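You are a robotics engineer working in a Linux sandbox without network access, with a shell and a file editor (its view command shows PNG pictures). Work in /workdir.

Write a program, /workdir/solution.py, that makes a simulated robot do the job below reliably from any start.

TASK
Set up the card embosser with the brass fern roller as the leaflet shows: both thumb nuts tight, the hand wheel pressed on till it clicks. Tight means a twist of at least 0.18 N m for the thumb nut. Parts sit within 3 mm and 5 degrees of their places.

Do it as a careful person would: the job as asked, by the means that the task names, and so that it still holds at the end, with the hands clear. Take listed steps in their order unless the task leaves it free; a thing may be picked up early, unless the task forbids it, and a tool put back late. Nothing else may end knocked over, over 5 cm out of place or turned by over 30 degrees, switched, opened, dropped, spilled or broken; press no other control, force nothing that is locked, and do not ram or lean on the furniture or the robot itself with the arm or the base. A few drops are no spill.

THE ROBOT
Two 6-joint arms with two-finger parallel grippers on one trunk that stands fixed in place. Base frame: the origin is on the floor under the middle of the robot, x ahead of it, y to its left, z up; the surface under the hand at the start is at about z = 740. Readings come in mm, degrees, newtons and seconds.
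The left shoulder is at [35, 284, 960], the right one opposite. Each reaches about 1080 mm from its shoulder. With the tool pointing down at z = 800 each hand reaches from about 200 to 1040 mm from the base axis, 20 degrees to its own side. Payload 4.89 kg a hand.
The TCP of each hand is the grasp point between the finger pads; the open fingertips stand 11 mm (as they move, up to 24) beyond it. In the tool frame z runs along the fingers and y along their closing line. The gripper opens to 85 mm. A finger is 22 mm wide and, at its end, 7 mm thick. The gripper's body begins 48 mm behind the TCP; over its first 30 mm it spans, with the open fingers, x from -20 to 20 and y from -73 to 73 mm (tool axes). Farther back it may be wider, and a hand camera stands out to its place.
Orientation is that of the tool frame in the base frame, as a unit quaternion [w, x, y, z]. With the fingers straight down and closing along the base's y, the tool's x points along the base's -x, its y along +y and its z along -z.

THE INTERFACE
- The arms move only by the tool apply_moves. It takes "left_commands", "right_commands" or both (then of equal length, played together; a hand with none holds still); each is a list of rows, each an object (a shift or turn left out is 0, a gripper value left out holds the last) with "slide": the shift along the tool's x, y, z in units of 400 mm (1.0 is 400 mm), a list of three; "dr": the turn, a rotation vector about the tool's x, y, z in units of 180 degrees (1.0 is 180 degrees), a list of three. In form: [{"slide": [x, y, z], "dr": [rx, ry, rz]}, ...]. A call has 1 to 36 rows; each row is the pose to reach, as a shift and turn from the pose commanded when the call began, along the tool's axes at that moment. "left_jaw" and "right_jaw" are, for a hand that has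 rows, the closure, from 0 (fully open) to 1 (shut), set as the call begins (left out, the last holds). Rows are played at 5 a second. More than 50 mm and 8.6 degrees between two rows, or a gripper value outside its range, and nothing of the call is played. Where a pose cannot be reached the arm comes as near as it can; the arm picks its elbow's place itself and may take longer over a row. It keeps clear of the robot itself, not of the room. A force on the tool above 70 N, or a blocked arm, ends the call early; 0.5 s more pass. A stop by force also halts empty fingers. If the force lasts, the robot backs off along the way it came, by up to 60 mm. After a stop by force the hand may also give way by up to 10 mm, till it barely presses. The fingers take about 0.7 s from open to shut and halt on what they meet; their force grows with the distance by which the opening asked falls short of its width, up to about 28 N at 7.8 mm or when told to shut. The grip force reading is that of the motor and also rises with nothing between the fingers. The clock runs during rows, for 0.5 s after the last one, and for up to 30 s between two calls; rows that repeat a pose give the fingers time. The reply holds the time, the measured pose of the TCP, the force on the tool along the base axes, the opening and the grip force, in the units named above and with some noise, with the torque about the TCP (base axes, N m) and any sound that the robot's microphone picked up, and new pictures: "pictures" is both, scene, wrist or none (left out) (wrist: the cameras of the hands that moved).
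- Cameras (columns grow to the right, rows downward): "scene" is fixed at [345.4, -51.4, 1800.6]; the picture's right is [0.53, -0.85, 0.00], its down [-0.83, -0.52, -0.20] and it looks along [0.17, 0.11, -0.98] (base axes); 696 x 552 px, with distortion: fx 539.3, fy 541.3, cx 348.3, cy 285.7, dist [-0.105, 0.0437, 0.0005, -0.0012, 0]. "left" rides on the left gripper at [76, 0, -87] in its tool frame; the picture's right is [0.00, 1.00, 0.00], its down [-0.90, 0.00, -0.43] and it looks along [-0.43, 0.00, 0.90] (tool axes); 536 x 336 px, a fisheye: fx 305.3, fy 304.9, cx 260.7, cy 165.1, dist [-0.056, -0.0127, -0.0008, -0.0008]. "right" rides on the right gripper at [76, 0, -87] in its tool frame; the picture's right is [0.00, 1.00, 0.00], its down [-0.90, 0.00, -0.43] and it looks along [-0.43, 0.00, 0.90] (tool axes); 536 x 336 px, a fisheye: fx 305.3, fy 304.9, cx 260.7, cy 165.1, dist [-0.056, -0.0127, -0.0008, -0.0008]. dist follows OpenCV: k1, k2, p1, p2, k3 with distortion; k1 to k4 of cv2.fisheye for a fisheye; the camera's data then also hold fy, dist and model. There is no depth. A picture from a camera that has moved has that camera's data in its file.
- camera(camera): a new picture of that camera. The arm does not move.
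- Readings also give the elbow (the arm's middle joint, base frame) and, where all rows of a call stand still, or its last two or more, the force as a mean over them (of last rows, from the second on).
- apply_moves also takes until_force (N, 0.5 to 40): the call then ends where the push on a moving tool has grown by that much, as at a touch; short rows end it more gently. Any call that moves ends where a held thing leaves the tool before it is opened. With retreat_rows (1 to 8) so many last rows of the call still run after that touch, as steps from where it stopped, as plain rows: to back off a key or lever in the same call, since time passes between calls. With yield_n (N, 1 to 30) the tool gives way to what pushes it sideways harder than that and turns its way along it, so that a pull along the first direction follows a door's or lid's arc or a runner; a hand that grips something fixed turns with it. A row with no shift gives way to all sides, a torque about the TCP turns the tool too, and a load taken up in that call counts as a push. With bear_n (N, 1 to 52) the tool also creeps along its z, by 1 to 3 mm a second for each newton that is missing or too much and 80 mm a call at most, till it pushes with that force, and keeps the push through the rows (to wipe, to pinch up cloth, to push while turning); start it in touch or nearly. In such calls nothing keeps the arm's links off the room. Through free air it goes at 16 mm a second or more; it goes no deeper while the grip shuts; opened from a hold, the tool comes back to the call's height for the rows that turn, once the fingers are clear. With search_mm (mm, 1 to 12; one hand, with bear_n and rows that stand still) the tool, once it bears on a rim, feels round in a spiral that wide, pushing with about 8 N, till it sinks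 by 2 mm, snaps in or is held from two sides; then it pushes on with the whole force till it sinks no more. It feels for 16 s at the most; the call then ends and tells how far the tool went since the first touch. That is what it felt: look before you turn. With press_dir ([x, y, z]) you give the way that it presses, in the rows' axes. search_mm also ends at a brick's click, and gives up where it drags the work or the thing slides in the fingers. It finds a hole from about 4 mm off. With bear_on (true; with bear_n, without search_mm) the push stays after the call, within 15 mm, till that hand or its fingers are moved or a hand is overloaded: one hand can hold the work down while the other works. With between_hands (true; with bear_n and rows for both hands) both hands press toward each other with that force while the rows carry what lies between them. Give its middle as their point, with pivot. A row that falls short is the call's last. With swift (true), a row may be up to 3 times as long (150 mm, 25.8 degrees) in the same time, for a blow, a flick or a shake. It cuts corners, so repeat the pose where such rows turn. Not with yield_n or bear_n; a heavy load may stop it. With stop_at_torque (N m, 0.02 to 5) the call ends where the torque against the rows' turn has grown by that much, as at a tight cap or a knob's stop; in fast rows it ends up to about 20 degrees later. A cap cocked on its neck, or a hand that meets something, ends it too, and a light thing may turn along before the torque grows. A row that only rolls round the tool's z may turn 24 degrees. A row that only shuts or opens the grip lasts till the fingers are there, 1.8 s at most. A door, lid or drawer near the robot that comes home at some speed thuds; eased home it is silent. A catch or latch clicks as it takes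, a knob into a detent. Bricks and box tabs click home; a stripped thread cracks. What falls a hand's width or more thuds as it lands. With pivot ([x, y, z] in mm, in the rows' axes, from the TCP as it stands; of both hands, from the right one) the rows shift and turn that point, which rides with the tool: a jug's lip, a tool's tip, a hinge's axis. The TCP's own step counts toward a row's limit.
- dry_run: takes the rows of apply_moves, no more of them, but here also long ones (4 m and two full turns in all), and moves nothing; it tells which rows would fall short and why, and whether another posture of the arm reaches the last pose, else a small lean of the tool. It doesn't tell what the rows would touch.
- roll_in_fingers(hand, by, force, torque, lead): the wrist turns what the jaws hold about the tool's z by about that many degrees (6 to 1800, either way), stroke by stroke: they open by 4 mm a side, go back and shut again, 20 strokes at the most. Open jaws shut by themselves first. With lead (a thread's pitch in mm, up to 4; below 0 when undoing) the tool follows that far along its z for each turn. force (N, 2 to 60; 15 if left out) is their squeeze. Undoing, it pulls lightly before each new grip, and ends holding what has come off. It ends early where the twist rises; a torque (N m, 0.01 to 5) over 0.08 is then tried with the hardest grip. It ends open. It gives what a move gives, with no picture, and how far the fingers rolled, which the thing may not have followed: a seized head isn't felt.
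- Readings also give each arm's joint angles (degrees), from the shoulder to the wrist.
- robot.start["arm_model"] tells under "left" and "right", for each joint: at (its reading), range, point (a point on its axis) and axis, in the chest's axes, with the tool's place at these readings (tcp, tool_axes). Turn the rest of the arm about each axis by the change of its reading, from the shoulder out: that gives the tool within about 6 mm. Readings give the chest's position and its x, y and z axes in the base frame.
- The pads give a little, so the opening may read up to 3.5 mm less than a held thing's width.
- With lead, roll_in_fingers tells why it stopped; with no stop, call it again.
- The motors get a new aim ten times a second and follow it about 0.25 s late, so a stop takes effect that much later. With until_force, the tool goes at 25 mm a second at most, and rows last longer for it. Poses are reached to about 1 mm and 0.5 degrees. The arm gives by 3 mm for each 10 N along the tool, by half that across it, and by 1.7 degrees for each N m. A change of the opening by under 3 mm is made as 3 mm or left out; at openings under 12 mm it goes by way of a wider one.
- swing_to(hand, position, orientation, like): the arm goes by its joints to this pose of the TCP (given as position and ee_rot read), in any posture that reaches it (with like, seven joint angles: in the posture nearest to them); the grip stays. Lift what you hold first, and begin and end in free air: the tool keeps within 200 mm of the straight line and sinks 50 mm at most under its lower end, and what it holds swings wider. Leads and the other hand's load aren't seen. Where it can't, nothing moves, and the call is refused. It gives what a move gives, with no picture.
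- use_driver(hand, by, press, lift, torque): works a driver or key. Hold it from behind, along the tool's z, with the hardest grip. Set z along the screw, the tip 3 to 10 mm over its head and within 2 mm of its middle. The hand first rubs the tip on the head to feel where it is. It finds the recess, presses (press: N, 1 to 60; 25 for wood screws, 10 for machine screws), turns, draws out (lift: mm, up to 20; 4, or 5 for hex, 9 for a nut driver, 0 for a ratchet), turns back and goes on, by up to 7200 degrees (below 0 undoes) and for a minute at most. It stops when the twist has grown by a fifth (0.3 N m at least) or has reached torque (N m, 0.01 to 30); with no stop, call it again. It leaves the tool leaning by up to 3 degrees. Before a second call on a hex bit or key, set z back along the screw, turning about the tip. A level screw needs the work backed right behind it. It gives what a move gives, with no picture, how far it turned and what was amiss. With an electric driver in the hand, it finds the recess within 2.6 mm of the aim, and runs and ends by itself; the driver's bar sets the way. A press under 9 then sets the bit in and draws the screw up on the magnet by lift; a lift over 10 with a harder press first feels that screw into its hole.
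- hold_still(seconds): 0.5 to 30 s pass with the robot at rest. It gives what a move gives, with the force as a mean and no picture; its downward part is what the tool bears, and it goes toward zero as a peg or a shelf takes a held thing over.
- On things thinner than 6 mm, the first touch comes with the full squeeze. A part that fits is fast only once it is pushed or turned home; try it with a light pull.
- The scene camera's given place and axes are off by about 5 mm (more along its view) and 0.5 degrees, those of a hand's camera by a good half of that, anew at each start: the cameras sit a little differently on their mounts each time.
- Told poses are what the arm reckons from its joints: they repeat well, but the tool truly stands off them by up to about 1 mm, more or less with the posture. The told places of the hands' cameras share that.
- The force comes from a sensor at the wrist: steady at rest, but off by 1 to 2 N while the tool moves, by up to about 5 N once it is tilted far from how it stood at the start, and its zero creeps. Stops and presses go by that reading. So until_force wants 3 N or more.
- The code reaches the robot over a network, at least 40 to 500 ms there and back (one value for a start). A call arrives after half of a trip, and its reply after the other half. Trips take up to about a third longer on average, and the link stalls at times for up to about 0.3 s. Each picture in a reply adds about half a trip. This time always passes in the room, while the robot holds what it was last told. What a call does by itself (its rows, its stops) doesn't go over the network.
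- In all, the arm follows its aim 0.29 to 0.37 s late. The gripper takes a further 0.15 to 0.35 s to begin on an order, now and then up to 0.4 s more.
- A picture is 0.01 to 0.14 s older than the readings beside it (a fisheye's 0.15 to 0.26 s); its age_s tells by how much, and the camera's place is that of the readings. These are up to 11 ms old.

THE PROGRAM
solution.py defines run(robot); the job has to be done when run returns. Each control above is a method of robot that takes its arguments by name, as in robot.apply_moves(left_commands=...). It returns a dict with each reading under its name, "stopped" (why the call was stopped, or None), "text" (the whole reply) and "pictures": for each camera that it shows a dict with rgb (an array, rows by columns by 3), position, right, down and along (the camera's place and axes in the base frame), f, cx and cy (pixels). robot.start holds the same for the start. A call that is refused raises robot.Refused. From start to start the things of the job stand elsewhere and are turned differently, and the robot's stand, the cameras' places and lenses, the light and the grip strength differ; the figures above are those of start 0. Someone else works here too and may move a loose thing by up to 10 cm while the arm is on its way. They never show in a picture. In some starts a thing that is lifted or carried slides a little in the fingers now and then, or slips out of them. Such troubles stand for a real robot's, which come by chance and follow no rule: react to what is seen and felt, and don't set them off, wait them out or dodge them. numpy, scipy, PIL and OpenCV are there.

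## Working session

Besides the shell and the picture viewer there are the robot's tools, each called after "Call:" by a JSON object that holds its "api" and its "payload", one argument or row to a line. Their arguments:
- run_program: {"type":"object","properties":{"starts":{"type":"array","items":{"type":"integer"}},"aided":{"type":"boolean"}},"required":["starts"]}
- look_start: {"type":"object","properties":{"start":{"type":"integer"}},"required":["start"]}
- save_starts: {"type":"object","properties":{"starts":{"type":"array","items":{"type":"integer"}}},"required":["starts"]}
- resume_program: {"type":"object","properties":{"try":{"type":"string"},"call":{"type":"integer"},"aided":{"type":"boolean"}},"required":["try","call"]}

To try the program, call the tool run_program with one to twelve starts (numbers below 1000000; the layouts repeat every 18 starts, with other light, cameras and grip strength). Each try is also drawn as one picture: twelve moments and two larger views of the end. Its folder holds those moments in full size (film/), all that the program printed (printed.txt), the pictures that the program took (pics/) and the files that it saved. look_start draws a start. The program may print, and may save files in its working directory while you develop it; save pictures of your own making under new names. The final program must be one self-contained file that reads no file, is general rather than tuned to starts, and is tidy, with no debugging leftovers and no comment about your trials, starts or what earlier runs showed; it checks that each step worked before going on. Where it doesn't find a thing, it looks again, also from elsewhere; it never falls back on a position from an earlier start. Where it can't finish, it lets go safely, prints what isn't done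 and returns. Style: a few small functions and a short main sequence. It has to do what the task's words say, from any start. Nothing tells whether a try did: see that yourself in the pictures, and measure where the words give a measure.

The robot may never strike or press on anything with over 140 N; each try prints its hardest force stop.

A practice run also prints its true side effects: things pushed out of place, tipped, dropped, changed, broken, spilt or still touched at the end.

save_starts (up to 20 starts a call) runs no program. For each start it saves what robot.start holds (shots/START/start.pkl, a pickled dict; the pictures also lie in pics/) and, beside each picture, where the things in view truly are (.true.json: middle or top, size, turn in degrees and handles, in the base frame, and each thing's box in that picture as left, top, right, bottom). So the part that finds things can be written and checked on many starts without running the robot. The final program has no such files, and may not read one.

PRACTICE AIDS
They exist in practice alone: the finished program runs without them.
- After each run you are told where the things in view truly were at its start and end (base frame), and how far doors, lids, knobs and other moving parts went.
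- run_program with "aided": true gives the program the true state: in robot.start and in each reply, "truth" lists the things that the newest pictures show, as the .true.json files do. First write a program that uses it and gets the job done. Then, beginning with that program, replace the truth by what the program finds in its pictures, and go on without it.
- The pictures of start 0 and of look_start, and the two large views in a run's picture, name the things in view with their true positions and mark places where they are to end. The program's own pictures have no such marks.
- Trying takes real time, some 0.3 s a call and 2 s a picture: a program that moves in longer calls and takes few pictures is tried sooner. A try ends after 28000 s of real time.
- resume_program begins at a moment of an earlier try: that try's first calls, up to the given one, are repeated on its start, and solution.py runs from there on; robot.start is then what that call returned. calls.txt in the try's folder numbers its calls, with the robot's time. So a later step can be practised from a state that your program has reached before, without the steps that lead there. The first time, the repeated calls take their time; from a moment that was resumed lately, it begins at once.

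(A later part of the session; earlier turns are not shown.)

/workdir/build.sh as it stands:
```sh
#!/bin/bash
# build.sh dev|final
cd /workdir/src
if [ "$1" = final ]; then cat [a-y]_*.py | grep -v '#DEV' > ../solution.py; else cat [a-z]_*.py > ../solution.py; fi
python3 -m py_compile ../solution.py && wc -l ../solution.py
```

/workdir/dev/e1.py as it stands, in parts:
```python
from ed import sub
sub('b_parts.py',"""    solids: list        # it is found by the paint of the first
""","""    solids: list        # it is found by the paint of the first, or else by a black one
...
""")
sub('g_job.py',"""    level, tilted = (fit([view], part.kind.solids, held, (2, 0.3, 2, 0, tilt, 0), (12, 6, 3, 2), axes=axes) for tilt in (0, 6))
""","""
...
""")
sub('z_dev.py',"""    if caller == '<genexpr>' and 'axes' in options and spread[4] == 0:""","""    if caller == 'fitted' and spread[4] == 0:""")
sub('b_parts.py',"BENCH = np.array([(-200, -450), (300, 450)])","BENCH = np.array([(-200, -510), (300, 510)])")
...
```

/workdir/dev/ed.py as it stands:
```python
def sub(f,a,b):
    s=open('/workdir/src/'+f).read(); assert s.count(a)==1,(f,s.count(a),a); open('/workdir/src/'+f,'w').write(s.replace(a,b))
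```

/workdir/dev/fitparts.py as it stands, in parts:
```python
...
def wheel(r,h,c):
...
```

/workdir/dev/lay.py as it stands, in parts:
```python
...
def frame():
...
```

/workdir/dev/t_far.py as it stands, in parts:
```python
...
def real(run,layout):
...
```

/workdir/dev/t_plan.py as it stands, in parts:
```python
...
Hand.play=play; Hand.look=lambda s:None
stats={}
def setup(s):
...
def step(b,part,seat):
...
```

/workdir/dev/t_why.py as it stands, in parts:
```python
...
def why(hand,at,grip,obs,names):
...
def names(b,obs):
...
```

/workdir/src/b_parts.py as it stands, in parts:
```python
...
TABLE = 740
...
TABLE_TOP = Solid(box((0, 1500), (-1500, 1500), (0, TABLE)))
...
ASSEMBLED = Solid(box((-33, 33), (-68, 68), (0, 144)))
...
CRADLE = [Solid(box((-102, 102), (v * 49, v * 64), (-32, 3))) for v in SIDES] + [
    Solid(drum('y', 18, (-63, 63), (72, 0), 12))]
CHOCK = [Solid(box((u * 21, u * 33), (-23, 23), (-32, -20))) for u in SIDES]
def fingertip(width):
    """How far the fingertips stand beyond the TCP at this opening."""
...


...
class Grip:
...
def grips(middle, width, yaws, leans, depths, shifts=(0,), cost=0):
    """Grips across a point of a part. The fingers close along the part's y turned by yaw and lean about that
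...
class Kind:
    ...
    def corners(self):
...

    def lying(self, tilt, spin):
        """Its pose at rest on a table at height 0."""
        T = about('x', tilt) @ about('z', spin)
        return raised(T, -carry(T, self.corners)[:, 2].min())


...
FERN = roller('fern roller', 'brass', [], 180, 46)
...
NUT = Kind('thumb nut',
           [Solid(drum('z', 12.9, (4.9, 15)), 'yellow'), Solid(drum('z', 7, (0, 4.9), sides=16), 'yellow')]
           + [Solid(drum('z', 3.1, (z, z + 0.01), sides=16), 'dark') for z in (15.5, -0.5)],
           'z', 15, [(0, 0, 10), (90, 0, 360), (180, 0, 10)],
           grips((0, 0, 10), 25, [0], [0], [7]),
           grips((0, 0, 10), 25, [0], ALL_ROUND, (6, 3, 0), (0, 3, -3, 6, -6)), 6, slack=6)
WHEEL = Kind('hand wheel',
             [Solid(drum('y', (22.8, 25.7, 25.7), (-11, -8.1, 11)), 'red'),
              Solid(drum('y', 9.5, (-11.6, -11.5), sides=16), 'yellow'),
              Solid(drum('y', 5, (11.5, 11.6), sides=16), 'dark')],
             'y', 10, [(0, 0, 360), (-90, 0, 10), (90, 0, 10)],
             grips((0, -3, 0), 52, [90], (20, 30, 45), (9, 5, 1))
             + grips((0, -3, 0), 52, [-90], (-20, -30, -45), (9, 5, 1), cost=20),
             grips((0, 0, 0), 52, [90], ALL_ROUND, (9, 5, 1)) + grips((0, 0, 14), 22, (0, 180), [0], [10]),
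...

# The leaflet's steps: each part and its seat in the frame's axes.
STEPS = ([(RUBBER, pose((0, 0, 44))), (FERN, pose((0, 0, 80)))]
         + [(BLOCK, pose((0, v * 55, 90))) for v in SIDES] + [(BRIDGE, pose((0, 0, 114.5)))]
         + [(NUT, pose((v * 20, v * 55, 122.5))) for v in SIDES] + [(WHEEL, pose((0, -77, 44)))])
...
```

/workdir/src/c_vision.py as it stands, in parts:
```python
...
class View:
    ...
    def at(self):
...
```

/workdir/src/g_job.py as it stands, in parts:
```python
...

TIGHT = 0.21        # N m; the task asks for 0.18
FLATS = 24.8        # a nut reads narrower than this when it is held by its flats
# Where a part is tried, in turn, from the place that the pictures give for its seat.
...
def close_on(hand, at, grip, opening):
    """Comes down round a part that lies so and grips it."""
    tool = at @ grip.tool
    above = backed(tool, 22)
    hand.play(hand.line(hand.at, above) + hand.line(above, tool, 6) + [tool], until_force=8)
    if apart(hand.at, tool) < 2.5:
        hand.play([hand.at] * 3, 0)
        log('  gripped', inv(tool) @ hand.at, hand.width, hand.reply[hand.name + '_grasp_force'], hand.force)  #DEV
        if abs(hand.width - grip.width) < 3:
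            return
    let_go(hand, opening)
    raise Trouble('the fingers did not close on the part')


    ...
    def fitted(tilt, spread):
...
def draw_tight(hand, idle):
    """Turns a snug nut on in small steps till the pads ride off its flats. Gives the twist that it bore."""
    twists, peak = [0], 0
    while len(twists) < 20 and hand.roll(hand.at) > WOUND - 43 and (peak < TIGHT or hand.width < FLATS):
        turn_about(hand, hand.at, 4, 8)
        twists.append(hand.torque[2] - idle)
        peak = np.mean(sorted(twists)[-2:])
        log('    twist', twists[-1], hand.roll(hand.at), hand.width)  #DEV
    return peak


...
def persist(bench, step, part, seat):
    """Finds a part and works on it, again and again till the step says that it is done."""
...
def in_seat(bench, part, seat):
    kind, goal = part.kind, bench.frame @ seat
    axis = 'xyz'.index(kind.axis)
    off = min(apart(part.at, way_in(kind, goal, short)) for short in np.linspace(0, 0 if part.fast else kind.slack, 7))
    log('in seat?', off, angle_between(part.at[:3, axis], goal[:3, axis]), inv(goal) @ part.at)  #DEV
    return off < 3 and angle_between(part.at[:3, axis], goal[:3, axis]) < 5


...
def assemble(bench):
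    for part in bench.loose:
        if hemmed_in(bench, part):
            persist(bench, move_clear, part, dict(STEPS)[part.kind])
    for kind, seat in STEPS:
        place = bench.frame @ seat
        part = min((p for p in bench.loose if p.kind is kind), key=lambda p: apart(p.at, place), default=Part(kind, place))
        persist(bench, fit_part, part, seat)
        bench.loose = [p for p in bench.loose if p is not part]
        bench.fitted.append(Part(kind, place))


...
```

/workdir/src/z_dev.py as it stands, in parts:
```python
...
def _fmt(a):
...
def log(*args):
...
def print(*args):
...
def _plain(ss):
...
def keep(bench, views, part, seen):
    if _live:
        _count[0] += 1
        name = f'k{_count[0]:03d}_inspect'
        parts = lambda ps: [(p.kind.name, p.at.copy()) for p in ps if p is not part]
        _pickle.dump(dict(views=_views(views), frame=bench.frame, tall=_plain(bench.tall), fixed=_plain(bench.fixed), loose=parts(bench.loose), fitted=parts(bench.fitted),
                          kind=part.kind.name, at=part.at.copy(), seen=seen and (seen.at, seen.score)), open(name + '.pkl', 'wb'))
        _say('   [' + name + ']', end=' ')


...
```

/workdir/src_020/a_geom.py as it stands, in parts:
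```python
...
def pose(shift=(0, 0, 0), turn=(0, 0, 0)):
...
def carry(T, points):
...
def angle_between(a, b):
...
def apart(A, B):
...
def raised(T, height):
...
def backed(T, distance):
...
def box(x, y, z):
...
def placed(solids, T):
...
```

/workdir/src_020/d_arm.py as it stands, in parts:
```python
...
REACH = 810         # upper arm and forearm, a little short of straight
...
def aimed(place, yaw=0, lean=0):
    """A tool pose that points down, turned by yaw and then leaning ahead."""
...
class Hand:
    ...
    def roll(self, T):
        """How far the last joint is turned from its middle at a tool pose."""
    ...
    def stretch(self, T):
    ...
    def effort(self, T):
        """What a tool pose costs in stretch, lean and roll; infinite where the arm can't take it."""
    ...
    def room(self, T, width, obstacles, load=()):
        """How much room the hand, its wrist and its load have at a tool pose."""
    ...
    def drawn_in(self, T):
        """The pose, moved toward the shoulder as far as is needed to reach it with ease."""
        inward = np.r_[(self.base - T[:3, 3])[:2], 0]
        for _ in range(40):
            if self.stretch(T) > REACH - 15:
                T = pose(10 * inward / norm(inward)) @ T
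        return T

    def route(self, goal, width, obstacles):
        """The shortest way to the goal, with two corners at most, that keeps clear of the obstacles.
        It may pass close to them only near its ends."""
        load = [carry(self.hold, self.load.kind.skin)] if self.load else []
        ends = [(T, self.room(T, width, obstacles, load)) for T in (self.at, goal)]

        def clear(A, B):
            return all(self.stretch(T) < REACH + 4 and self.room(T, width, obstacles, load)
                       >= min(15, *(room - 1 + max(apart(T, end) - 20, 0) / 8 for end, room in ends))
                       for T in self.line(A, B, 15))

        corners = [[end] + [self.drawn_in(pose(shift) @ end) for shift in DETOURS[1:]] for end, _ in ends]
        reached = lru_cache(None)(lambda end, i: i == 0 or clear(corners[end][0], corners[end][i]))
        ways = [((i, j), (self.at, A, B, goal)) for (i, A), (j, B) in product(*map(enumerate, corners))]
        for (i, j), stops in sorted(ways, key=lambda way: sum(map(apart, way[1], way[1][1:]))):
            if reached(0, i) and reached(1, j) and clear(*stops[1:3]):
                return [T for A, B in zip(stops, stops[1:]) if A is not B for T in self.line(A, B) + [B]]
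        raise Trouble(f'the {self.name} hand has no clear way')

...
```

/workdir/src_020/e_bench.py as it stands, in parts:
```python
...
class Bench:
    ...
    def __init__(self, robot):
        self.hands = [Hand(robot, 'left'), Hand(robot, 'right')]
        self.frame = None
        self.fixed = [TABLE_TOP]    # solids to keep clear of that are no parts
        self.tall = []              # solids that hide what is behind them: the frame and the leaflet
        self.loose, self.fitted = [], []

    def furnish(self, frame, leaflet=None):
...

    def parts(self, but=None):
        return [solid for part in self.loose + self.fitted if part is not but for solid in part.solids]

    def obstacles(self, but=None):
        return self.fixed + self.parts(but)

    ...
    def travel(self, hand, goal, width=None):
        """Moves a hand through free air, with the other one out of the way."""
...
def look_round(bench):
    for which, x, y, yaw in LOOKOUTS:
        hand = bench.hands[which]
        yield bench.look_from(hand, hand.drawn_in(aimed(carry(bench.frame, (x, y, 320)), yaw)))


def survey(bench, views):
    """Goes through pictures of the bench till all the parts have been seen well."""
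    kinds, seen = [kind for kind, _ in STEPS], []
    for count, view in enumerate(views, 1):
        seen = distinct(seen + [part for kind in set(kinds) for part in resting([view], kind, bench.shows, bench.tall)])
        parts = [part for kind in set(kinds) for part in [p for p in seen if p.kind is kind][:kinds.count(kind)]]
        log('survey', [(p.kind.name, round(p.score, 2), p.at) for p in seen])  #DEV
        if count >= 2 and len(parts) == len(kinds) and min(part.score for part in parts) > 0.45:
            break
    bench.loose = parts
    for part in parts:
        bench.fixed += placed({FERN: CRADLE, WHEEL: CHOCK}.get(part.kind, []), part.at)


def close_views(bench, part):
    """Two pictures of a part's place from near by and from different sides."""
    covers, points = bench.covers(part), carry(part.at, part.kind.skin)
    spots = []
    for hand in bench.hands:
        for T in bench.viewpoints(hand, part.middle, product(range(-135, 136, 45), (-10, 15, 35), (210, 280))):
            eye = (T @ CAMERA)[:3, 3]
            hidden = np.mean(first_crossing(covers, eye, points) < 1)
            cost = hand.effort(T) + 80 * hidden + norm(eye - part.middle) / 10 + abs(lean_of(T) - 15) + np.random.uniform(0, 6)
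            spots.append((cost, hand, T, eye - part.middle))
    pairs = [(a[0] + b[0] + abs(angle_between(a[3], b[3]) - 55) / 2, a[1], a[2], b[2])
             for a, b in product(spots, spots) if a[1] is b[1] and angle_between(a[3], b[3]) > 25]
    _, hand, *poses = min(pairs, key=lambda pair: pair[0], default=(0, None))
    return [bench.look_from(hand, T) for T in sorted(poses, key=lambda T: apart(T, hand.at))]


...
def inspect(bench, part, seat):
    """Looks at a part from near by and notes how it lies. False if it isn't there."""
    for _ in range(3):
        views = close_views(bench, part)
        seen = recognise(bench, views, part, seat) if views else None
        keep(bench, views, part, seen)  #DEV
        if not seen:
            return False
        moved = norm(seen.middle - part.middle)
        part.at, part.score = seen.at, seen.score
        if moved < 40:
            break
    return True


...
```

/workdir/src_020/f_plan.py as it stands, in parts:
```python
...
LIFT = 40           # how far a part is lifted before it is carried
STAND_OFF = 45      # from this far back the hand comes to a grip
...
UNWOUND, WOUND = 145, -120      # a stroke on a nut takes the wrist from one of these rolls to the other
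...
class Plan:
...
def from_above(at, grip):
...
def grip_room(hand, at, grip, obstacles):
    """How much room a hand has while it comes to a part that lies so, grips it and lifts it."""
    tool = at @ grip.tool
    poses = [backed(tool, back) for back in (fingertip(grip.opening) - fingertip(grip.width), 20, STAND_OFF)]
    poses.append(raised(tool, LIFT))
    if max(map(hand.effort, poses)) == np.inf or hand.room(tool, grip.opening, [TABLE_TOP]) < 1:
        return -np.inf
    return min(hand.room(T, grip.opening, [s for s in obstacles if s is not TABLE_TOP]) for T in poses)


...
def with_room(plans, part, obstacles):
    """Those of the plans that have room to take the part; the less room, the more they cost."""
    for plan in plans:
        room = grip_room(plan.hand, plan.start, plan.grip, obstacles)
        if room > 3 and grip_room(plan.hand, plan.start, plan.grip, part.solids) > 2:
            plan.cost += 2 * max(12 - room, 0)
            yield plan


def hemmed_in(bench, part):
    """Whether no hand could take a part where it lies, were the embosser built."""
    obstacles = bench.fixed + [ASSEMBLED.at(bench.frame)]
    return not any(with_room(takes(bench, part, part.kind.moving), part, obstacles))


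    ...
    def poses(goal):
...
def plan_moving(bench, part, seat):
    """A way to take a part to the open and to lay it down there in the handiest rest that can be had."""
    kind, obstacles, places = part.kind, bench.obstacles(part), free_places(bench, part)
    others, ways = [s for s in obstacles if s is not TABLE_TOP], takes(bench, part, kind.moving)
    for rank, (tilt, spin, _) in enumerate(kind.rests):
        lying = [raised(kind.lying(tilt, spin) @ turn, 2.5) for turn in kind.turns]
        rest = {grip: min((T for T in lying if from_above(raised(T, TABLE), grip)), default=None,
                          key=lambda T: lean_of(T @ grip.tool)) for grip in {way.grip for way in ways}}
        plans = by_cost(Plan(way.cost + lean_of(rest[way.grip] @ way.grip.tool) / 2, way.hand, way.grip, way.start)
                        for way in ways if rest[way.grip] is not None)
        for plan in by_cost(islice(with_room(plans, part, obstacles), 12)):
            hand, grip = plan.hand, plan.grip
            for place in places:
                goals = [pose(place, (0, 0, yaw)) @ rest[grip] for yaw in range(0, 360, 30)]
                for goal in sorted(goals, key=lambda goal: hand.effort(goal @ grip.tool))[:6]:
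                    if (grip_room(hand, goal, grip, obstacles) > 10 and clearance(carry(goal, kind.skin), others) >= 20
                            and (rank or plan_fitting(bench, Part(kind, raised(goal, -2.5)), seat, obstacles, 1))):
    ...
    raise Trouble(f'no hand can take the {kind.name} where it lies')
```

```bash
cd /workdir/dev && cat > e2.py <<'E'
from ed import sub
sub('f_plan.py',"""    poses = [backed(tool, back) for back in (fingertip(grip.opening) - fingertip(grip.width), 20, STAND_OFF)]
    poses.append(raised(tool, LIFT))
    if max(map(hand.effort, poses)) == np.inf or hand.room(tool, grip.opening, [TABLE_TOP]) < 1:
        return -np.inf
    return min(hand.room(T, grip.opening, [s for s in obstacles if s is not TABLE_TOP]) for T in poses)
""","""    stages = [(backed(tool, back), grip.opening) for back in (0, 20, STAND_OFF)]
    stages += [(raised(tool, lift), grip.width) for lift in (0, LIFT / 2, LIFT)]
    if max(hand.effort(T) for T, _ in stages) == np.inf or hand.room(tool, grip.opening, [TABLE_TOP]) < 1:
        return -np.inf
    return min(hand.room(*stage, [s for s in obstacles if s is not TABLE_TOP]) for stage in stages)
""")
sub('f_plan.py',"""        if room > 3 and grip_room(plan.hand, plan.start, plan.grip, part.solids) > 2:
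            plan.cost += 2 * max(12 - room, 0)
            yield plan
""","""        if room > 2.5 and plan.hand.room(plan.start @ plan.grip.tool, plan.grip.opening, part.solids) > 2:
            plan.cost += 2 * max(12 - room, 0)
            yield plan


def skewed(plans, obstacles):
    \"\"\"The roomiest of the plans, each with the hand turned a little off square to the part in many ways.\"\"\"
    for plan in sorted(plans, key=lambda plan: grip_room(plan.hand, plan.start, plan.grip, obstacles))[-10:]:
        tips = pose((0, 0, fingertip(plan.grip.width) - 4))
        for turn in box(range(-12, 13, 6), range(-8, 9, 4), range(-16, 17, 8)):
            skew = norm(turn[::2])
            grip = Grip(plan.grip.tool @ tips @ pose(turn=turn) @ inv(tips), plan.grip.width + skew / 8, plan.grip.cost)
            if from_above(plan.start, grip):
                yield Plan(plan.cost + skew, plan.hand, grip, plan.start)
""")
sub('f_plan.py',"""    for rank, (tilt, spin, _) in enumerate(kind.rests):
        lying""","""    if not any(with_room(ways, part, obstacles)):
        ways = list(skewed(ways, obstacles))
    for rank, (tilt, spin, _) in enumerate(kind.rests):
        lying""")
sub('b_parts.py',"[90], (20, 30, 45), (9, 5, 1))","[90], (15, 20, 30, 45), (9, 5, 2))")
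sub('b_parts.py',"(-20, -30, -45), (9, 5, 1), cost=20)","(-20, -30, -45), (9, 5, 2), cost=20)")
sub('g_job.py',"abs(hand.width - grip.width) < 3:","abs(hand.width - grip.width) < 3.5:")
sub('g_job.py',"""        if hemmed_in(bench, part):
            persist(bench, move_clear, part, dict(STEPS)[part.kind])
""","""        if hemmed_in(bench, part):
            with suppress(Trouble):
                persist(bench, move_clear, part, dict(STEPS)[part.kind])
""")
sub('g_job.py',"""    while len(twists) < 20 and hand.roll(hand.at) > WOUND - 43 and (peak < TIGHT or hand.width < FLATS):""",
"""    while len(twists) < 20 and hand.roll(hand.at) > WOUND - 43 and peak < (AMPLE if hand.width < FLATS else TIGHT):""")
sub('g_job.py',"""TIGHT = 0.21        # N m; the task asks for 0.18
""","""TIGHT, AMPLE = 0.21, 0.3        # N m; the task asks for 0.18
""")
sub('g_job.py',"in small steps till the pads ride off its flats.","in small steps till the twist is ample or the pads ride off its flats.")
# stands follow the close look
sub('e_bench.py',"""        self.loose, self.fitted = [], []
""","""        self.stands = {}            # the cradle and the chock
        self.loose, self.fitted = [], []
""")
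sub('e_bench.py',"""    def parts(self, but=None):""","""    def note_stand(self, part):
        if part.kind in STANDS and abs(part.at[2, 3] - TABLE - part.kind.stand) < 3:
            self.stands[part.kind] = placed(STANDS[part.kind], part.at)

    def parts(self, but=None):""")
sub('e_bench.py',"""        return self.fixed + self.parts(but)""","""        return [*self.fixed, *chain(*self.stands.values()), *self.parts(but)]""")
sub('e_bench.py',"""        bench.fixed += placed({FERN: CRADLE, WHEEL: CHOCK}.get(part.kind, []), part.at)""","""        bench.note_stand(part)""")
sub('e_bench.py',"""        part.at, part.score = seen.at, seen.score
""","""        part.at, part.score = seen.at, seen.score
        bench.note_stand(part)
""")
sub('b_parts.py',"""
# The leaflet's steps""","""STANDS = {FERN: CRADLE, WHEEL: CHOCK}

# The leaflet's steps""")
sub('f_plan.py',"""    obstacles = bench.fixed + [ASSEMBLED.at(bench.frame)]
""","""    obstacles = [*bench.fixed, *chain(*bench.stands.values()), ASSEMBLED.at(bench.frame)]
""")
sub('z_dev.py',"fixed=_plain(bench.fixed), loose=parts","fixed=_plain(bench.fixed + sum(bench.stands.values(), [])), loose=parts")
E
python3 e2.py && sed -i 's/b.loose=\[Part(K\[n\],T) for n,T in d\[.loose.\]\]/b.stands={}; &/' refit.py && cd .. && ./build.sh dev && cd dev && cat > t_plan2.py <<'E'
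from t_far import *
from t_plan import step,stats
RUNS={}
for r in sorted(glob.glob('/workdir/runs/*/bench.pkl')):
    if int(r.split('/')[-2][:3])>=19: RUNS[int(r.split('start')[1].split('/')[0])%18]=r[:-10]
for s in map(int,sys.argv[1:]):
    b=real(RUNS[s],s) if s in RUNS else t_plan.setup(s); print('layout',s,s in RUNS)
    for part in b.loose:
        if hemmed_in(b,part):
            try:
                p=plan_moving(b,part,dict(STEPS)[part.kind]); h,g=p.hand,p.grip; T=p.start@g.tool
                print('   early',part.kind.name,h.name,round(g.width,1),'room',round(grip_room(h,p.start,g,b.obstacles(part)),1),T[:3,2].round(2),T[:3,1].round(2),S._fmt(inv(b.frame)@p.goal))
                close_views(b,part); b.travel(h,backed(T,STAND_OFF),g.opening); h.at=raised(T,LIFT); h.load=part; h.hold=inv(g.tool); h.width=g.width
                b.travel(h,raised(p.goal,25)@g.tool); h.load=None; part.at=p.goal
            except Trouble as e: print('   early',part.kind.name,'TROUBLE',e)
    for kind,seat in STEPS:
        part=min((p for p in b.loose if p.kind is kind),key=lambda p:apart(p.at,b.frame@seat))
        try:
            o=step(b,part,seat)
            if 'MOVE' in o[0] or kind is WHEEL or int(o[0].split('room')[1].split()[0])<4: print('  ',kind.name[:6],' | '.join(x for x in o if 'fasten' not in x))
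        except Trouble as e:
            print('  ',kind.name,'TROUBLE',e)
            for h in b.hands: h.load=None; h.at=h.home
            part.at=b.frame@seat; b.loose.remove(part); b.fitted.append(part)
E
(python3 t_plan2.py 5 6 > /tmp/a.txt 2>&1 & python3 t_plan2.py 7 8 3 > /tmp/b.txt 2>&1; wait); cat /tmp/a.txt /tmp/b.txt
```

```text
1450 ../solution.py
layout 5 True
   early thumb nut right 26.8 room 2.5 [-0.08  0.2  -0.98] [-0.13  0.97  0.21] <-130.0 20.0 0.3 | 0.0 0.0 -0.1>
   early thumb nut TROUBLE the right hand has no clear way
   rubber roller TROUBLE the right hand has no clear way
   thumb nut TROUBLE no hand can take the thumb nut where it lies
   hand w fit r v2 c125/18 room4 lean25>15 rows12 x-0 z71 1.0s
layout 6 True
   early pressure block right 31.8 room 7.6 [ 0.66  0.28 -0.7 ] [-0.34  0.94  0.05] <-130.0 -20.0 -1.0 | 0.0 0.0 -59.9>
   thumb  fit l v2 c86/3 room3 lean0>0 rows30 x-61 z140 1.1s
   thumb  MOVE r v2 c31/6 room20 lean0>0 rows6 x-59 z37 1.5s<-60.0 -180.0 -0.3 | 0.0 0.0 30.1> | fit l v2 c66/3 room20 lean0>0 rows23 x-60 z140 1.2s
   hand w fit r v2 c82/0 room8 lean15>15 rows5 x-0 z65 1.2s
layout 7 True
   hand w fit r v0 c107/18 room4 lean25>15 rows12 x-0 z68 1.0s
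layout 8 True
   hand w fit r v2 c123/18 room4 lean25>15 rows11 x-0 z111 1.2s
layout 3 False
   pressu MOVE r v2 c30/0 room20 lean0>0 rows13 x-20 z38 1.2s<-20.0 -300.0 -1.2 | 0.0 0.0 0.0> | fit l v2 c73/0 room20 lean10>10 rows13 x-18 z167 1.1s
   pressu MOVE r v2 c123/8 room10 lean60>60 rows9 x-20 z79 1.1s<-20.0 -300.0 -1.2 | 0.0 0.0 150.0> | fit l v2 c69/0 room20 lean10>10 rows11 x-17 z167 1.1s
   thumb  MOVE r v2 c80/12 room17 lean30>30 rows9 x-20 z37 1.3s<-20.0 -180.0 -0.5 | 0.0 0.0 30.0> | fit l v2 c66/3 room20 lean0>0 rows23 x-20 z140 1.1s
   hand w fit r v2 c95/0 room8 lean15>18 rows9 x-0 z68 1.2s
```

```bash
cd /workdir/dev && cat > e3.py <<'E'
from ed import sub
sub('e_bench.py',"""from near by and from different sides.\"\"\"
""","""from near by and from different sides. One shows an end of the wheel.\"\"\"
""")
sub('e_bench.py',"(-10, 15, 35), (210, 280))","(-10, 15, 35, 50), (210, 280, 350))")
sub('e_bench.py',"""            spots.append((cost, hand, T, eye - part.middle))
    pairs = [(a[0] + b[0] + abs(angle_between(a[3], b[3]) - 55) / 2, a[1], a[2], b[2])
""","""            end_on = abs(angle_between(eye - part.middle, part.at[:3, 1]) - 90)
            spots.append((cost, hand, T, eye - part.middle, 2 * max(35 - end_on, 0) * (part.kind is WHEEL)))
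    pairs = [(a[0] + b[0] + min(a[4], b[4]) + abs(angle_between(a[3], b[3]) - 55) / 2, a[1], a[2], b[2])
""")
sub('e_bench.py',"""        moved = norm(seen.middle - part.middle)
""","""        as_thought = norm(seen.middle - part.middle) < 40 and part.kind.askance(seen.at, part.at) < 30
""")
sub('e_bench.py',"        if moved < 40:\n","        if as_thought:\n")
sub('b_parts.py',"""    def lying(self, tilt, spin):""","""    def askance(self, A, B):
        \"\"\"The angle between its axis in one pose and in another.\"\"\"
        return angle_between(*(T[:3, 'xyz'.index(self.axis)] for T in (A, B)))

    def lying(self, tilt, spin):""")
sub('g_job.py',"""    axis = 'xyz'.index(kind.axis)
""","")
sub('g_job.py',"log('in seat?', off, angle_between(part.at[:3, axis], goal[:3, axis]),","log('in seat?', off, kind.askance(part.at, goal),")
sub('g_job.py',"off < 3 and angle_between(part.at[:3, axis], goal[:3, axis]) < 5","off < 3 and kind.askance(part.at, goal) < 5")
E
python3 e3.py; cd ..; ./build.sh dev; cd dev; sed -i 's/b.frame=d\[.frame.\]; find_leaflet(b,\(.*\)); b.fixed+=stands/b.frame=d["frame"]; find_leaflet(b,\1); b.fixed+=stands/' t_far.py; cat > t_x.py <<'E'
from t_why import *
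b=real('/workdir/runs/019_start59',5)
part=max((p for p in b.loose if p.kind is NUT),key=lambda p:p.at[0,3])
p=plan_moving(b,part,dict(STEPS)[NUT]); h,g=p.hand,p.grip; T=p.start@g.tool
obs=b.obstacles(part)
print(S._fmt(T),h.stretch(T),why(h,p.start,g,obs,names(b,obs)))
for base in (backed(T,STAND_OFF),raised(T,LIFT)):
  for dz in (0,20,40,60,100):
    print(dz,[(round(h.stretch(pose((dx,0,dz))@base)),round(h.room(pose((dx,0,dz))@base,g.opening,obs))) for dx in (0,-10,-20,-40,-60,-100)])
E
python3 t_x.py | sed 's/np.float64//g'
```

```text
1454 ../solution.py
<898.7 -63.1 773.8 | 12.3 -174.6 -18.4> 804.627069563576 ((3.7), 0, '-49..49,-74..74,z11', 'hand', (11.0, -20.0, 23.0))
0 [(809, 17), (800, 7), (790, 2), (771, -7), (753, -7), (715, -7)]
20 [(812, 17), (803, 13), (793, 7), (774, -5), (755, -2), (718, -2)]
40 [(815, 20), (806, 14), (796, 10), (778, 8), (759, 8), (722, 1)]
60 [(819, 20), (809, 14), (800, 14), (781, 13), (763, 13), (726, 13)]
100 [(827, 20), (818, 20), (809, 20), (790, 20), (772, 20), (735, 20)]
0 [(808, 13), (799, 3), (789, -7), (771, -4), (752, -7), (714, -5)]
20 [(811, 13), (801, 8), (792, -1), (773, -1), (755, 1), (717, 2)]
40 [(814, 18), (805, 9), (795, 2), (776, -1), (758, 2), (721, 3)]
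60 [(817, 19), (808, 9), (799, 6), (780, 4), (762, 5), (725, 4)]
100 [(826, 20), (817, 20), (807, 20), (789, 20), (771, 20), (734, 20)]
```

```bash
cd /workdir/dev && cat > e4.py <<'E'
from ed import sub
sub('d_arm.py',"""        \"\"\"The pose, moved toward the shoulder as far as is needed to reach it with ease.\"\"\"
        inward = np.r_[(self.base - T[:3, 3])[:2], 0]
        for _ in range(40):
            if self.stretch(T) > REACH - 15:
                T = pose(10 * inward / norm(inward)) @ T
""","""        \"\"\"The pose, moved toward the shoulder as far as is needed to reach it.\"\"\"
        inward = np.r_[(self.base - T[:3, 3])[:2], 0]
        for _ in range(4):
            T = pose(max(self.stretch(T) - REACH + 3, 0) * inward / norm(inward)) @ T
""")
sub('d_arm.py',"""        It may pass close to them only near its ends.\"\"\"""","""        It passes close to them only near its ends, unless there is no other way.\"\"\"""")
sub('d_arm.py',"""        def clear(A, B):""","""        def clear(A, B, margin):""")
sub('d_arm.py',">= min(15, *(room",">= min(margin, *(room")
sub('d_arm.py',"""lambda end, i: i == 0 or clear(corners[end][0], corners[end][i]))
        ways = [((i, j), (self.at, A, B, goal)) for (i, A), (j, B) in product(*map(enumerate, corners))]
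        for (i, j), stops in sorted(ways, key=lambda way: sum(map(apart, way[1], way[1][1:]))):
            if reached(0, i) and reached(1, j) and clear(*stops[1:3]):
""","""lambda end, i, margin: i == 0 or clear(corners[end][0], corners[end][i], margin))
        ways = [((i, j), (self.at, A, B, goal)) for (i, A), (j, B) in product(*map(enumerate, corners))]
        ways.sort(key=lambda way: sum(map(apart, way[1], way[1][1:])))
        for margin, ((i, j), stops) in product((15, 6), ways):
            if reached(0, i, margin) and reached(1, j, margin) and clear(*stops[1:3], margin):
""")
sub('e_bench.py',"hand.drawn_in(aimed(carry(bench.frame, (x, y, 320)), yaw))","hand.drawn_in(aimed(carry(bench.frame, (x, y, 320)), yaw))")
E
python3 e4.py; cd ..; ./build.sh dev; cd dev; (python3 t_plan2.py 5 7 9 10 11 12 13 > /tmp/a.txt 2>&1 & python3 t_plan2.py 14 15 16 17 0 1 2 4  > /tmp/b.txt 2>&1; wait); cat /tmp/a.txt /tmp/b.txt | cut -c1-200
```

```text
1454 ../solution.py
layout 5 True
   early thumb nut right 26.8 room 2.5 [-0.08  0.2  -0.98] [-0.13  0.97  0.21] <-130.0 20.0 0.3 | 0.0 0.0 -0.1>
Traceback (most recent call last):
  File "/workdir/dev/t_plan2.py", line 14, in <module>
    b.travel(h,raised(p.goal,25)@g.tool); h.load=None; part.at=p.goal
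    ~~~~~~~~^^^^^^^^^^^^^^^^^^^^^^^^^^^^
  File "/workdir/solution.py", line 766, in travel
    hand.play(hand.route(goal, max(hand.width, width or 0), self.obstacles(hand.load)), width)
    ~~~~~~~~~^^^^^^^^^^^^^^^^^^^^^^^^^^^^^^^^^^^^^^^^^^^^^^^^^^^^^^^^^^^^^^^^^^^^^^^^^^^^^^^^^
  File "/workdir/dev/t_plan.py", line 15, in play
    p=carry(inv(self.frame),(T@self.hold)[:3,3]); stats['minx']=min(stats['minx'],p[0]); stats['maxz']=max(stats['maxz'],p[2]); stats['rows']+=1
                                                                    ~~~~~^^^^^^^^
KeyError: 'minx'
layout 14 False
   hand w fit r v2 c77/0 room8 lean15>15 rows9 x0 z71 0.8s
layout 15 False
   thumb  MOVE r v2 c31/6 room20 lean0>0 rows5 x-60 z35 1.0s<-60.0 -180.0 -0.5 | 0.0 0.0 0.0> | fit l v2 c71/3 room20 lean0>0 rows29 x-60 z180 0.7s
   hand w fit r v2 c115/9 room6 lean22>22 rows11 x-0 z111 0.6s
layout 16 False
   hand w MOVE r v2 c42/0 room18 lean30>0 rows12 x-20 z71 0.7s<-20.0 -180.0 24.7 | 0.0 0.0 0.0> | fit r v2 c72/0 room20 lean15>15 rows3 x-10 z54 0.6s
layout 17 False
   hand w fit r v2 c73/0 room8 lean15>15 rows8 x0 z71 0.7s
layout 0 True
   hand w fit r v2 c80/0 room8 lean15>15 rows14 x-0 z71 0.7s
layout 1 True
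   hand w fit r v2 c74/0 room8 lean15>15 rows12 x0 z73 0.7s
layout 2 True
   hand w fit r v2 c96/0 room3 lean18>15 rows11 x0 z73 0.6s
layout 4 True
   thumb  MOVE r v2 c62/6 room15 lean15>15 rows14 x-20 z40 0.9s<-20.0 -180.0 0.3 | 0.0 0.0 -0.0> | fit r v2 c64/3 room20 lean0>0 rows22 x-20 z140 0.6s
   hand w fit r v2 c94/0 room8 lean15>15 rows10 x0 z112 0.6s
```

```bash
cd /workdir/dev && cat > e5.py <<'E'
from ed import sub
sub('b_parts.py',"""[90], (15, 20, 30, 45), (9, 5, 2))
""","""[90], (20, 30, 45), (9, 5, 2)) + grips((0, -3, 0), 52, [90], [15], (5, 2), cost=10)
""")
E
python3 e5.py; sed -i 's/^stats={}/stats=dict(minx=0,maxz=0,rows=0)/' t_plan.py; cd ..; ./build.sh dev; cd dev; (python3 t_plan2.py 5 7 9 10 > /tmp/a.txt 2>&1 & python3 t_plan2.py 8 11 12 13  > /tmp/b.txt 2>&1; wait); cat /tmp/a.txt /tmp/b.txt | cut -c1-200
```

```text
1454 ../solution.py
layout 5 True
   early thumb nut right 26.8 room 2.5 [-0.08  0.2  -0.98] [-0.13  0.97  0.21] <-130.0 20.0 0.3 | 0.0 0.0 -0.1>
   hand w fit r v2 c130/18 room3 lean28>22 rows13 x-0 z71 0.5s
layout 7 True
   hand w fit r v2 c113/18 room3 lean28>22 rows12 x-0 z84 0.8s
layout 9 False
   hand w fit r v2 c99/9 room6 lean22>22 rows12 x-0 z111 0.6s
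layout 10 False
   hand w fit r v2 c83/0 room8 lean20>20 rows9 x0 z111 0.7s
layout 8 True
   hand w fit r v2 c130/18 room3 lean28>22 rows11 x-0 z111 0.5s
layout 11 False
   thumb  MOVE r v2 c29/6 room14 lean0>0 rows4 x-130 z34 1.2s<-130.0 -180.0 -0.5 | 0.0 0.0 0.0> | fit l v2 c83/3 room20 lean0>0 rows26 x-130 z180 0.8s
   hand w fit r v2 c101/0 room8 lean20>22 rows11 x-0 z71 0.6s
layout 12 False
   hand w fit r v2 c81/0 room8 lean20>22 rows11 x-0 z71 0.7s
layout 13 False
   thumb  MOVE r v2 c46/6 room15 lean15>15 rows10 x-20 z79 0.8s<-20.0 -180.0 -0.5 | 0.0 0.0 0.0> | fit r v2 c63/3 room20 lean0>0 rows20 x-20 z140 0.6s
   hand w fit r v2 c82/0 room8 lean20>22 rows9 x-0 z111 0.7s
```

Call:
{"api": "run_program", "payload": {
  "starts": [75,77,78,79,80,88,92,87]
}}

```text
start 75: the program ran to its end; ended at 859 s after 345 calls; force stops 0; side effects: none; picture: runs/021_start75/film.png
truly, at the start (base frame, mm): rubber roller middle [690.0, 469.0, 772.0], turned 2.0 degrees; fern roller middle [761.0, 480.0, 772.0], turned 2.0 degrees; pressure block middle [1030.0, -129.0, 752.0], turned 71.0 degrees; pressure block middle [853.0, -165.0, 752.0], turned 0.0 degrees; bridge plate middle [738.0, -35.0, 755.0], turned 27.0 degrees; thumb nut middle [1054.0, -214.0, 747.0], turned -124.0 degrees; thumb nut middle [714.0, 135.0, 747.0], turned -175.0 degrees; hand wheel middle [919.0, -242.0, 772.0], turned -152.0 degrees; roller cradle middle [762.0, 480.0, 757.0], turned -88.0 degrees; ribbed roller middle [833.0, 483.0, 772.0], turned 2.0 degrees
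truly, at the end (base frame, mm): rubber roller middle [835.0, 117.0, 784.0], turned 0.0 degrees; fern roller middle [835.0, 126.0, 820.0], turned 0.0 degrees; pressure block middle [835.0, 70.0, 842.0], turned 90.0 degrees; pressure block middle [835.0, 180.0, 842.0], turned -90.0 degrees; bridge plate middle [835.0, 125.0, 870.0], turned -90.0 degrees; thumb nut middle [815.0, 70.0, 870.0], turned 18.0 degrees; thumb nut middle [855.0, 180.0, 870.0], turned -75.0 degrees; hand wheel middle [835.0, 48.0, 784.0], turned -180.0 degrees; yellow t-shirt middle [733.0, -596.0, 762.0], its own corners (two of the hem, then the upper outer ends) [[714.0, -648.0, 743.0], [732.0, -589.0, 742.0], [800.0, -617.0, 741.0], [621.0, -546.0, 741.0]], the middle of its top edge [741.0, -539.0, 742.0], 22% lying open; roller cradle middle [762.0, 480.0, 757.0], turned -88.0 degrees
853 The embosser is set up.

start 77: the program ran to its end; ended at 1205 s after 467 calls; force stops 0; side effects: none; picture: runs/021_start77/film.png
truly, at the start (base frame, mm): rubber roller middle [735.0, 183.0, 772.0], turned 30.0 degrees; fern roller middle [793.0, 226.0, 772.0], turned 30.0 degrees; pressure block middle [703.0, -423.0, 752.0], turned 111.0 degrees; pressure block middle [784.0, -272.0, 752.0], turned 140.0 degrees; bridge plate middle [875.0, -359.0, 755.0], turned -83.0 degrees; thumb nut middle [900.0, -59.0, 747.0], turned -7.0 degrees; thumb nut middle [700.0, -173.0, 747.0], turned -54.0 degrees; hand wheel middle [1052.0, -341.0, 772.0], turned 176.0 degrees
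truly, at the end (base frame, mm): rubber roller middle [835.0, -83.0, 784.0], turned 0.0 degrees; fern roller middle [835.0, -75.0, 820.0], turned 0.0 degrees; pressure block middle [835.0, -130.0, 842.0], turned 90.0 degrees; bridge plate middle [834.0, -76.0, 870.0], turned 90.0 degrees; thumb nut middle [855.0, -20.0, 870.0], turned 67.0 degrees; thumb nut middle [815.0, -130.0, 870.0], turned 21.0 degrees; hand wheel middle [835.0, -152.0, 784.0], turned -180.0 degrees; gift tray middle [705.0, 520.0, 760.0], turned -90.0 degrees
135 Trying again: the fingers did not close on the part.
345 Trying again: the rubber roller does not go into its seat.
1199 The embosser is set up.

start 78: the program ran to its end; ended at 951 s after 374 calls; force stops 0; side effects: none; picture: runs/021_start78/film.png
truly, at the start (base frame, mm): rubber roller middle [766.0, 432.0, 772.0], turned 5.0 degrees; fern roller middle [837.0, 447.0, 772.0], turned 5.0 degrees; pressure block middle [799.0, -269.0, 752.0], turned 29.0 degrees; pressure block middle [1052.0, -126.0, 752.0], turned -174.0 degrees; bridge plate middle [734.0, -66.0, 755.0], turned -129.0 degrees; thumb nut middle [775.0, 213.0, 747.0], turned 82.0 degrees; thumb nut middle [866.0, -208.0, 747.0], turned -52.0 degrees; hand wheel middle [900.0, -116.0, 772.0], turned 167.0 degrees
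truly, at the end (base frame, mm): rubber roller middle [835.0, 117.0, 784.0], turned 0.0 degrees; fern roller middle [835.0, 125.0, 820.0], turned 0.0 degrees; pressure block middle [835.0, 70.0, 842.0], turned 90.0 degrees; pressure block middle [835.0, 180.0, 842.0], turned -90.0 degrees; bridge plate middle [835.0, 124.0, 870.0], turned 90.0 degrees; thumb nut middle [855.0, 180.0, 870.0], turned -114.0 degrees; thumb nut middle [815.0, 70.0, 870.0], turned 65.0 degrees; hand wheel middle [835.0, 48.0, 784.0], turned -180.0 degrees; yellow t-shirt middle [733.0, -596.0, 762.0], its own corners (two of the hem, then the upper outer ends) [[714.0, -648.0, 743.0], [732.0, -589.0, 742.0], [800.0, -617.0, 741.0], [621.0, -546.0, 741.0]], the middle of its top edge [741.0, -539.0, 742.0], 22% lying open
944 The embosser is set up.

start 79: the program ran to its end; ended at 1379 s after 606 calls; force stops 0; side effects: none; picture: runs/021_start79/film.png
truly, at the start (base frame, mm): rubber roller middle [546.0, 323.0, 772.0], turned -7.0 degrees; fern roller middle [619.0, 322.0, 772.0], turned -7.0 degrees; pressure block middle [617.0, -410.0, 752.0], turned -92.0 degrees; pressure block middle [709.0, -179.0, 752.0], turned 44.0 degrees; bridge plate middle [893.0, -405.0, 755.0], turned -174.0 degrees; thumb nut middle [781.0, -370.0, 747.0], turned -39.0 degrees; thumb nut middle [661.0, -277.0, 747.0], turned -147.0 degrees; hand wheel middle [939.0, -231.0, 772.0], turned 178.0 degrees; ribbed roller middle [690.0, 314.0, 772.0], turned -7.0 degrees; roller cradle middle [620.0, 322.0, 757.0], turned -97.0 degrees; embosser leaflet middle [867.0, 28.0, 873.0], turned -92.0 degrees
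truly, at the end (base frame, mm): rubber roller middle [685.0, -34.0, 784.0], turned 0.0 degrees; fern roller middle [685.0, -25.0, 820.0], turned 0.0 degrees; pressure block middle [685.0, -80.0, 842.0], turned -90.0 degrees; pressure block middle [685.0, 30.0, 842.0], turned 90.0 degrees; bridge plate middle [685.0, -25.0, 870.0], turned -90.0 degrees; thumb nut middle [781.0, -370.0, 747.0], turned -39.0 degrees; thumb nut middle [625.0, -205.0, 747.0], turned 21.0 degrees; gift tray middle [555.0, 570.0, 760.0], turned -90.0 degrees; roller cradle middle [619.0, 322.0, 757.0], turned -97.0 degrees; ribbed roller middle [690.0, 314.0, 772.0], turned -7.0 degrees; yellow t-shirt middle [583.0, -746.0, 762.0], its own corners (two of the hem, then the upper outer ends) [[564.0, -798.0, 743.0], [582.0, -739.0, 742.0], [650.0, -767.0, 741.0], [471.0, -696.0, 741.0]], the middle of its top edge [591.0, -689.0, 742.0], 22% lying open
386 Trying again: the thumb nut slipped out of the fingers.
434 Trying again: the thumb nut slipped out of the fingers.
849 Trying again: the thumb nut slipped out of the fingers.
1232 Trying again: the thumb nut slipped out of the fingers.
1374 Stopped: the thumb nut could not be fitted. Not fitted: thumb nut, thumb nut, hand wheel

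start 80: the program ran to its end; ended at 810 s after 331 calls; force stops 0; side effects: none; picture: runs/021_start80/film.png
truly, at the start (base frame, mm): rubber roller middle [733.0, 333.0, 772.0], turned -2.0 degrees; fern roller middle [805.0, 340.0, 772.0], turned -2.0 degrees; pressure block middle [682.0, -117.0, 752.0], turned -172.0 degrees; pressure block middle [764.0, -328.0, 752.0], turned 9.0 degrees; bridge plate middle [771.0, -218.0, 755.0], turned -98.0 degrees; thumb nut middle [955.0, -424.0, 747.0], turned -139.0 degrees; thumb nut middle [871.0, -368.0, 747.0], turned -11.0 degrees; hand wheel middle [1029.0, -285.0, 772.0], turned -168.0 degrees; roller cradle middle [806.0, 340.0, 757.0], turned -92.0 degrees; ribbed roller middle [877.0, 337.0, 772.0], turned -2.0 degrees
truly, at the end (base frame, mm): rubber roller middle [785.0, -33.0, 784.0], turned 0.0 degrees; fern roller middle [785.0, -24.0, 820.0], turned 0.0 degrees; pressure block middle [785.0, 30.0, 842.0], turned 90.0 degrees; pressure block middle [785.0, -80.0, 842.0], turned 90.0 degrees; bridge plate middle [785.0, -25.0, 870.0], turned -90.0 degrees; thumb nut middle [765.0, -80.0, 870.0], turned -23.0 degrees; thumb nut middle [805.0, 30.0, 870.0], turned 157.0 degrees; hand wheel middle [785.0, -102.0, 784.0], turned -180.0 degrees; gift tray middle [655.0, 570.0, 760.0], turned -90.0 degrees
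366 Trying again: the fingers did not close on the part.
805 The embosser is set up.

start 88: the program ran to its end; ended at 785 s after 305 calls; force stops 0; side effects: none; picture: runs/021_start88/film.png
truly, at the start (base frame, mm): rubber roller middle [777.0, 378.0, 772.0], turned -5.0 degrees; fern roller middle [850.0, 380.0, 772.0], turned -5.0 degrees; pressure block middle [739.0, -259.0, 752.0], turned -80.0 degrees; pressure block middle [817.0, -168.0, 752.0], turned 112.0 degrees; bridge plate middle [903.0, -310.0, 755.0], turned 92.0 degrees; thumb nut middle [783.0, -372.0, 747.0], turned 60.0 degrees; thumb nut middle [711.0, -40.0, 747.0], turned -44.0 degrees; hand wheel middle [1024.0, -285.0, 772.0], turned -148.0 degrees; yellow t-shirt middle [733.0, -696.0, 762.0], its own corners (two of the hem, then the upper outer ends) [[714.0, -748.0, 743.0], [732.0, -689.0, 742.0], [800.0, -717.0, 741.0], [621.0, -646.0, 741.0]], the middle of its top edge [741.0, -639.0, 742.0], 22% lying open
truly, at the end (base frame, mm): rubber roller middle [835.0, 17.0, 784.0], turned 0.0 degrees; fern roller middle [835.0, 26.0, 820.0], turned 0.0 degrees; pressure block middle [835.0, 80.0, 842.0], turned 90.0 degrees; bridge plate middle [836.0, 25.0, 870.0], turned -90.0 degrees; thumb nut middle [815.0, -30.0, 870.0], turned 157.0 degrees; thumb nut middle [855.0, 80.0, 870.0], turned 67.0 degrees; hand wheel middle [835.0, -52.0, 784.0], turned -180.0 degrees; gift tray middle [705.0, 620.0, 760.0], turned -90.0 degrees
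518 Trying again: the thumb nut slipped out of the fingers.
779 The embosser is set up.

start 92: the program ran to its end; ended at 745 s after 303 calls; force stops 0; side effects: none; picture: runs/021_start92/film.png
truly, at the start (base frame, mm): rubber roller middle [687.0, 367.0, 772.0], turned 6.0 degrees; fern roller middle [758.0, 383.0, 772.0], turned 6.0 degrees; pressure block middle [684.0, 10.0, 752.0], turned -73.0 degrees; pressure block middle [697.0, -180.0, 752.0], turned -99.0 degrees; bridge plate middle [746.0, -367.0, 755.0], turned -169.0 degrees; thumb nut middle [835.0, -263.0, 747.0], turned -141.0 degrees; thumb nut middle [816.0, -42.0, 747.0], turned -48.0 degrees; hand wheel middle [964.0, -249.0, 772.0], turned -169.0 degrees; roller cradle middle [758.0, 383.0, 757.0], turned -84.0 degrees; ribbed roller middle [829.0, 391.0, 772.0], turned 6.0 degrees
truly, at the end (base frame, mm): rubber roller middle [785.0, 67.0, 784.0], turned 0.0 degrees; fern roller middle [785.0, 75.0, 820.0], turned 0.0 degrees; pressure block middle [785.0, 130.0, 842.0], turned -90.0 degrees; pressure block middle [785.0, 20.0, 842.0], turned -90.0 degrees; bridge plate middle [785.0, 74.0, 870.0], turned -90.0 degrees; thumb nut middle [765.0, 20.0, 870.0], turned -67.0 degrees; thumb nut middle [805.0, 130.0, 870.0], turned 160.0 degrees; hand wheel middle [785.0, -2.0, 784.0], turned -180.0 degrees; yellow t-shirt middle [683.0, -646.0, 762.0], its own corners (two of the hem, then the upper outer ends) [[664.0, -698.0, 743.0], [682.0, -639.0, 742.0], [750.0, -667.0, 741.0], [571.0, -596.0, 741.0]], the middle of its top edge [691.0, -589.0, 742.0], 22% lying open; gift tray middle [655.0, 670.0, 760.0], turned -90.0 degrees
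740 The embosser is set up.

start 87: the program ran to its end; ended at 1655 s after 728 calls; force stops 0; side effects: none; picture: runs/021_start87/film.png
truly, at the start (base frame, mm): rubber roller middle [695.0, 338.0, 772.0], turned 10.0 degrees; fern roller middle [765.0, 359.0, 772.0], turned 10.0 degrees; pressure block middle [759.0, 192.0, 752.0], turned -84.0 degrees; pressure block middle [1008.0, -287.0, 752.0], turned -30.0 degrees; bridge plate middle [785.0, -80.0, 755.0], turned -58.0 degrees; thumb nut middle [735.0, -251.0, 747.0], turned 29.0 degrees; thumb nut middle [891.0, -208.0, 747.0], turned -23.0 degrees; hand wheel middle [1027.0, -221.0, 772.0], turned 164.0 degrees; roller cradle middle [765.0, 360.0, 757.0], turned -80.0 degrees; ribbed roller middle [835.0, 372.0, 772.0], turned 10.0 degrees; gift tray middle [705.0, 670.0, 760.0], turned -90.0 degrees; yellow t-shirt middle [733.0, -646.0, 762.0], its own corners (two of the hem, then the upper outer ends) [[714.0, -698.0, 743.0], [732.0, -639.0, 742.0], [800.0, -667.0, 741.0], [621.0, -596.0, 741.0]], the middle of its top edge [741.0, -589.0, 742.0], 22% lying open
truly, at the end (base frame, mm): rubber roller middle [835.0, 67.0, 784.0], turned 0.0 degrees; fern roller middle [835.0, 75.0, 820.0], turned 0.0 degrees; pressure block middle [835.0, 130.0, 842.0], turned -90.0 degrees; pressure block middle [835.0, 20.0, 842.0], turned -90.0 degrees; bridge plate middle [835.0, 74.0, 870.0], turned -90.0 degrees; thumb nut middle [735.0, -251.0, 747.0], turned 29.0 degrees; thumb nut middle [817.0, -106.0, 747.0], turned 113.0 degrees; hand wheel middle [1027.0, -221.0, 772.0], turned 164.0 degrees
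1254 Trying again: the thumb nut slipped out of the fingers.
1649 Stopped: the thumb nut could not be fitted. Not fitted: thumb nut, thumb nut, hand wheel
```

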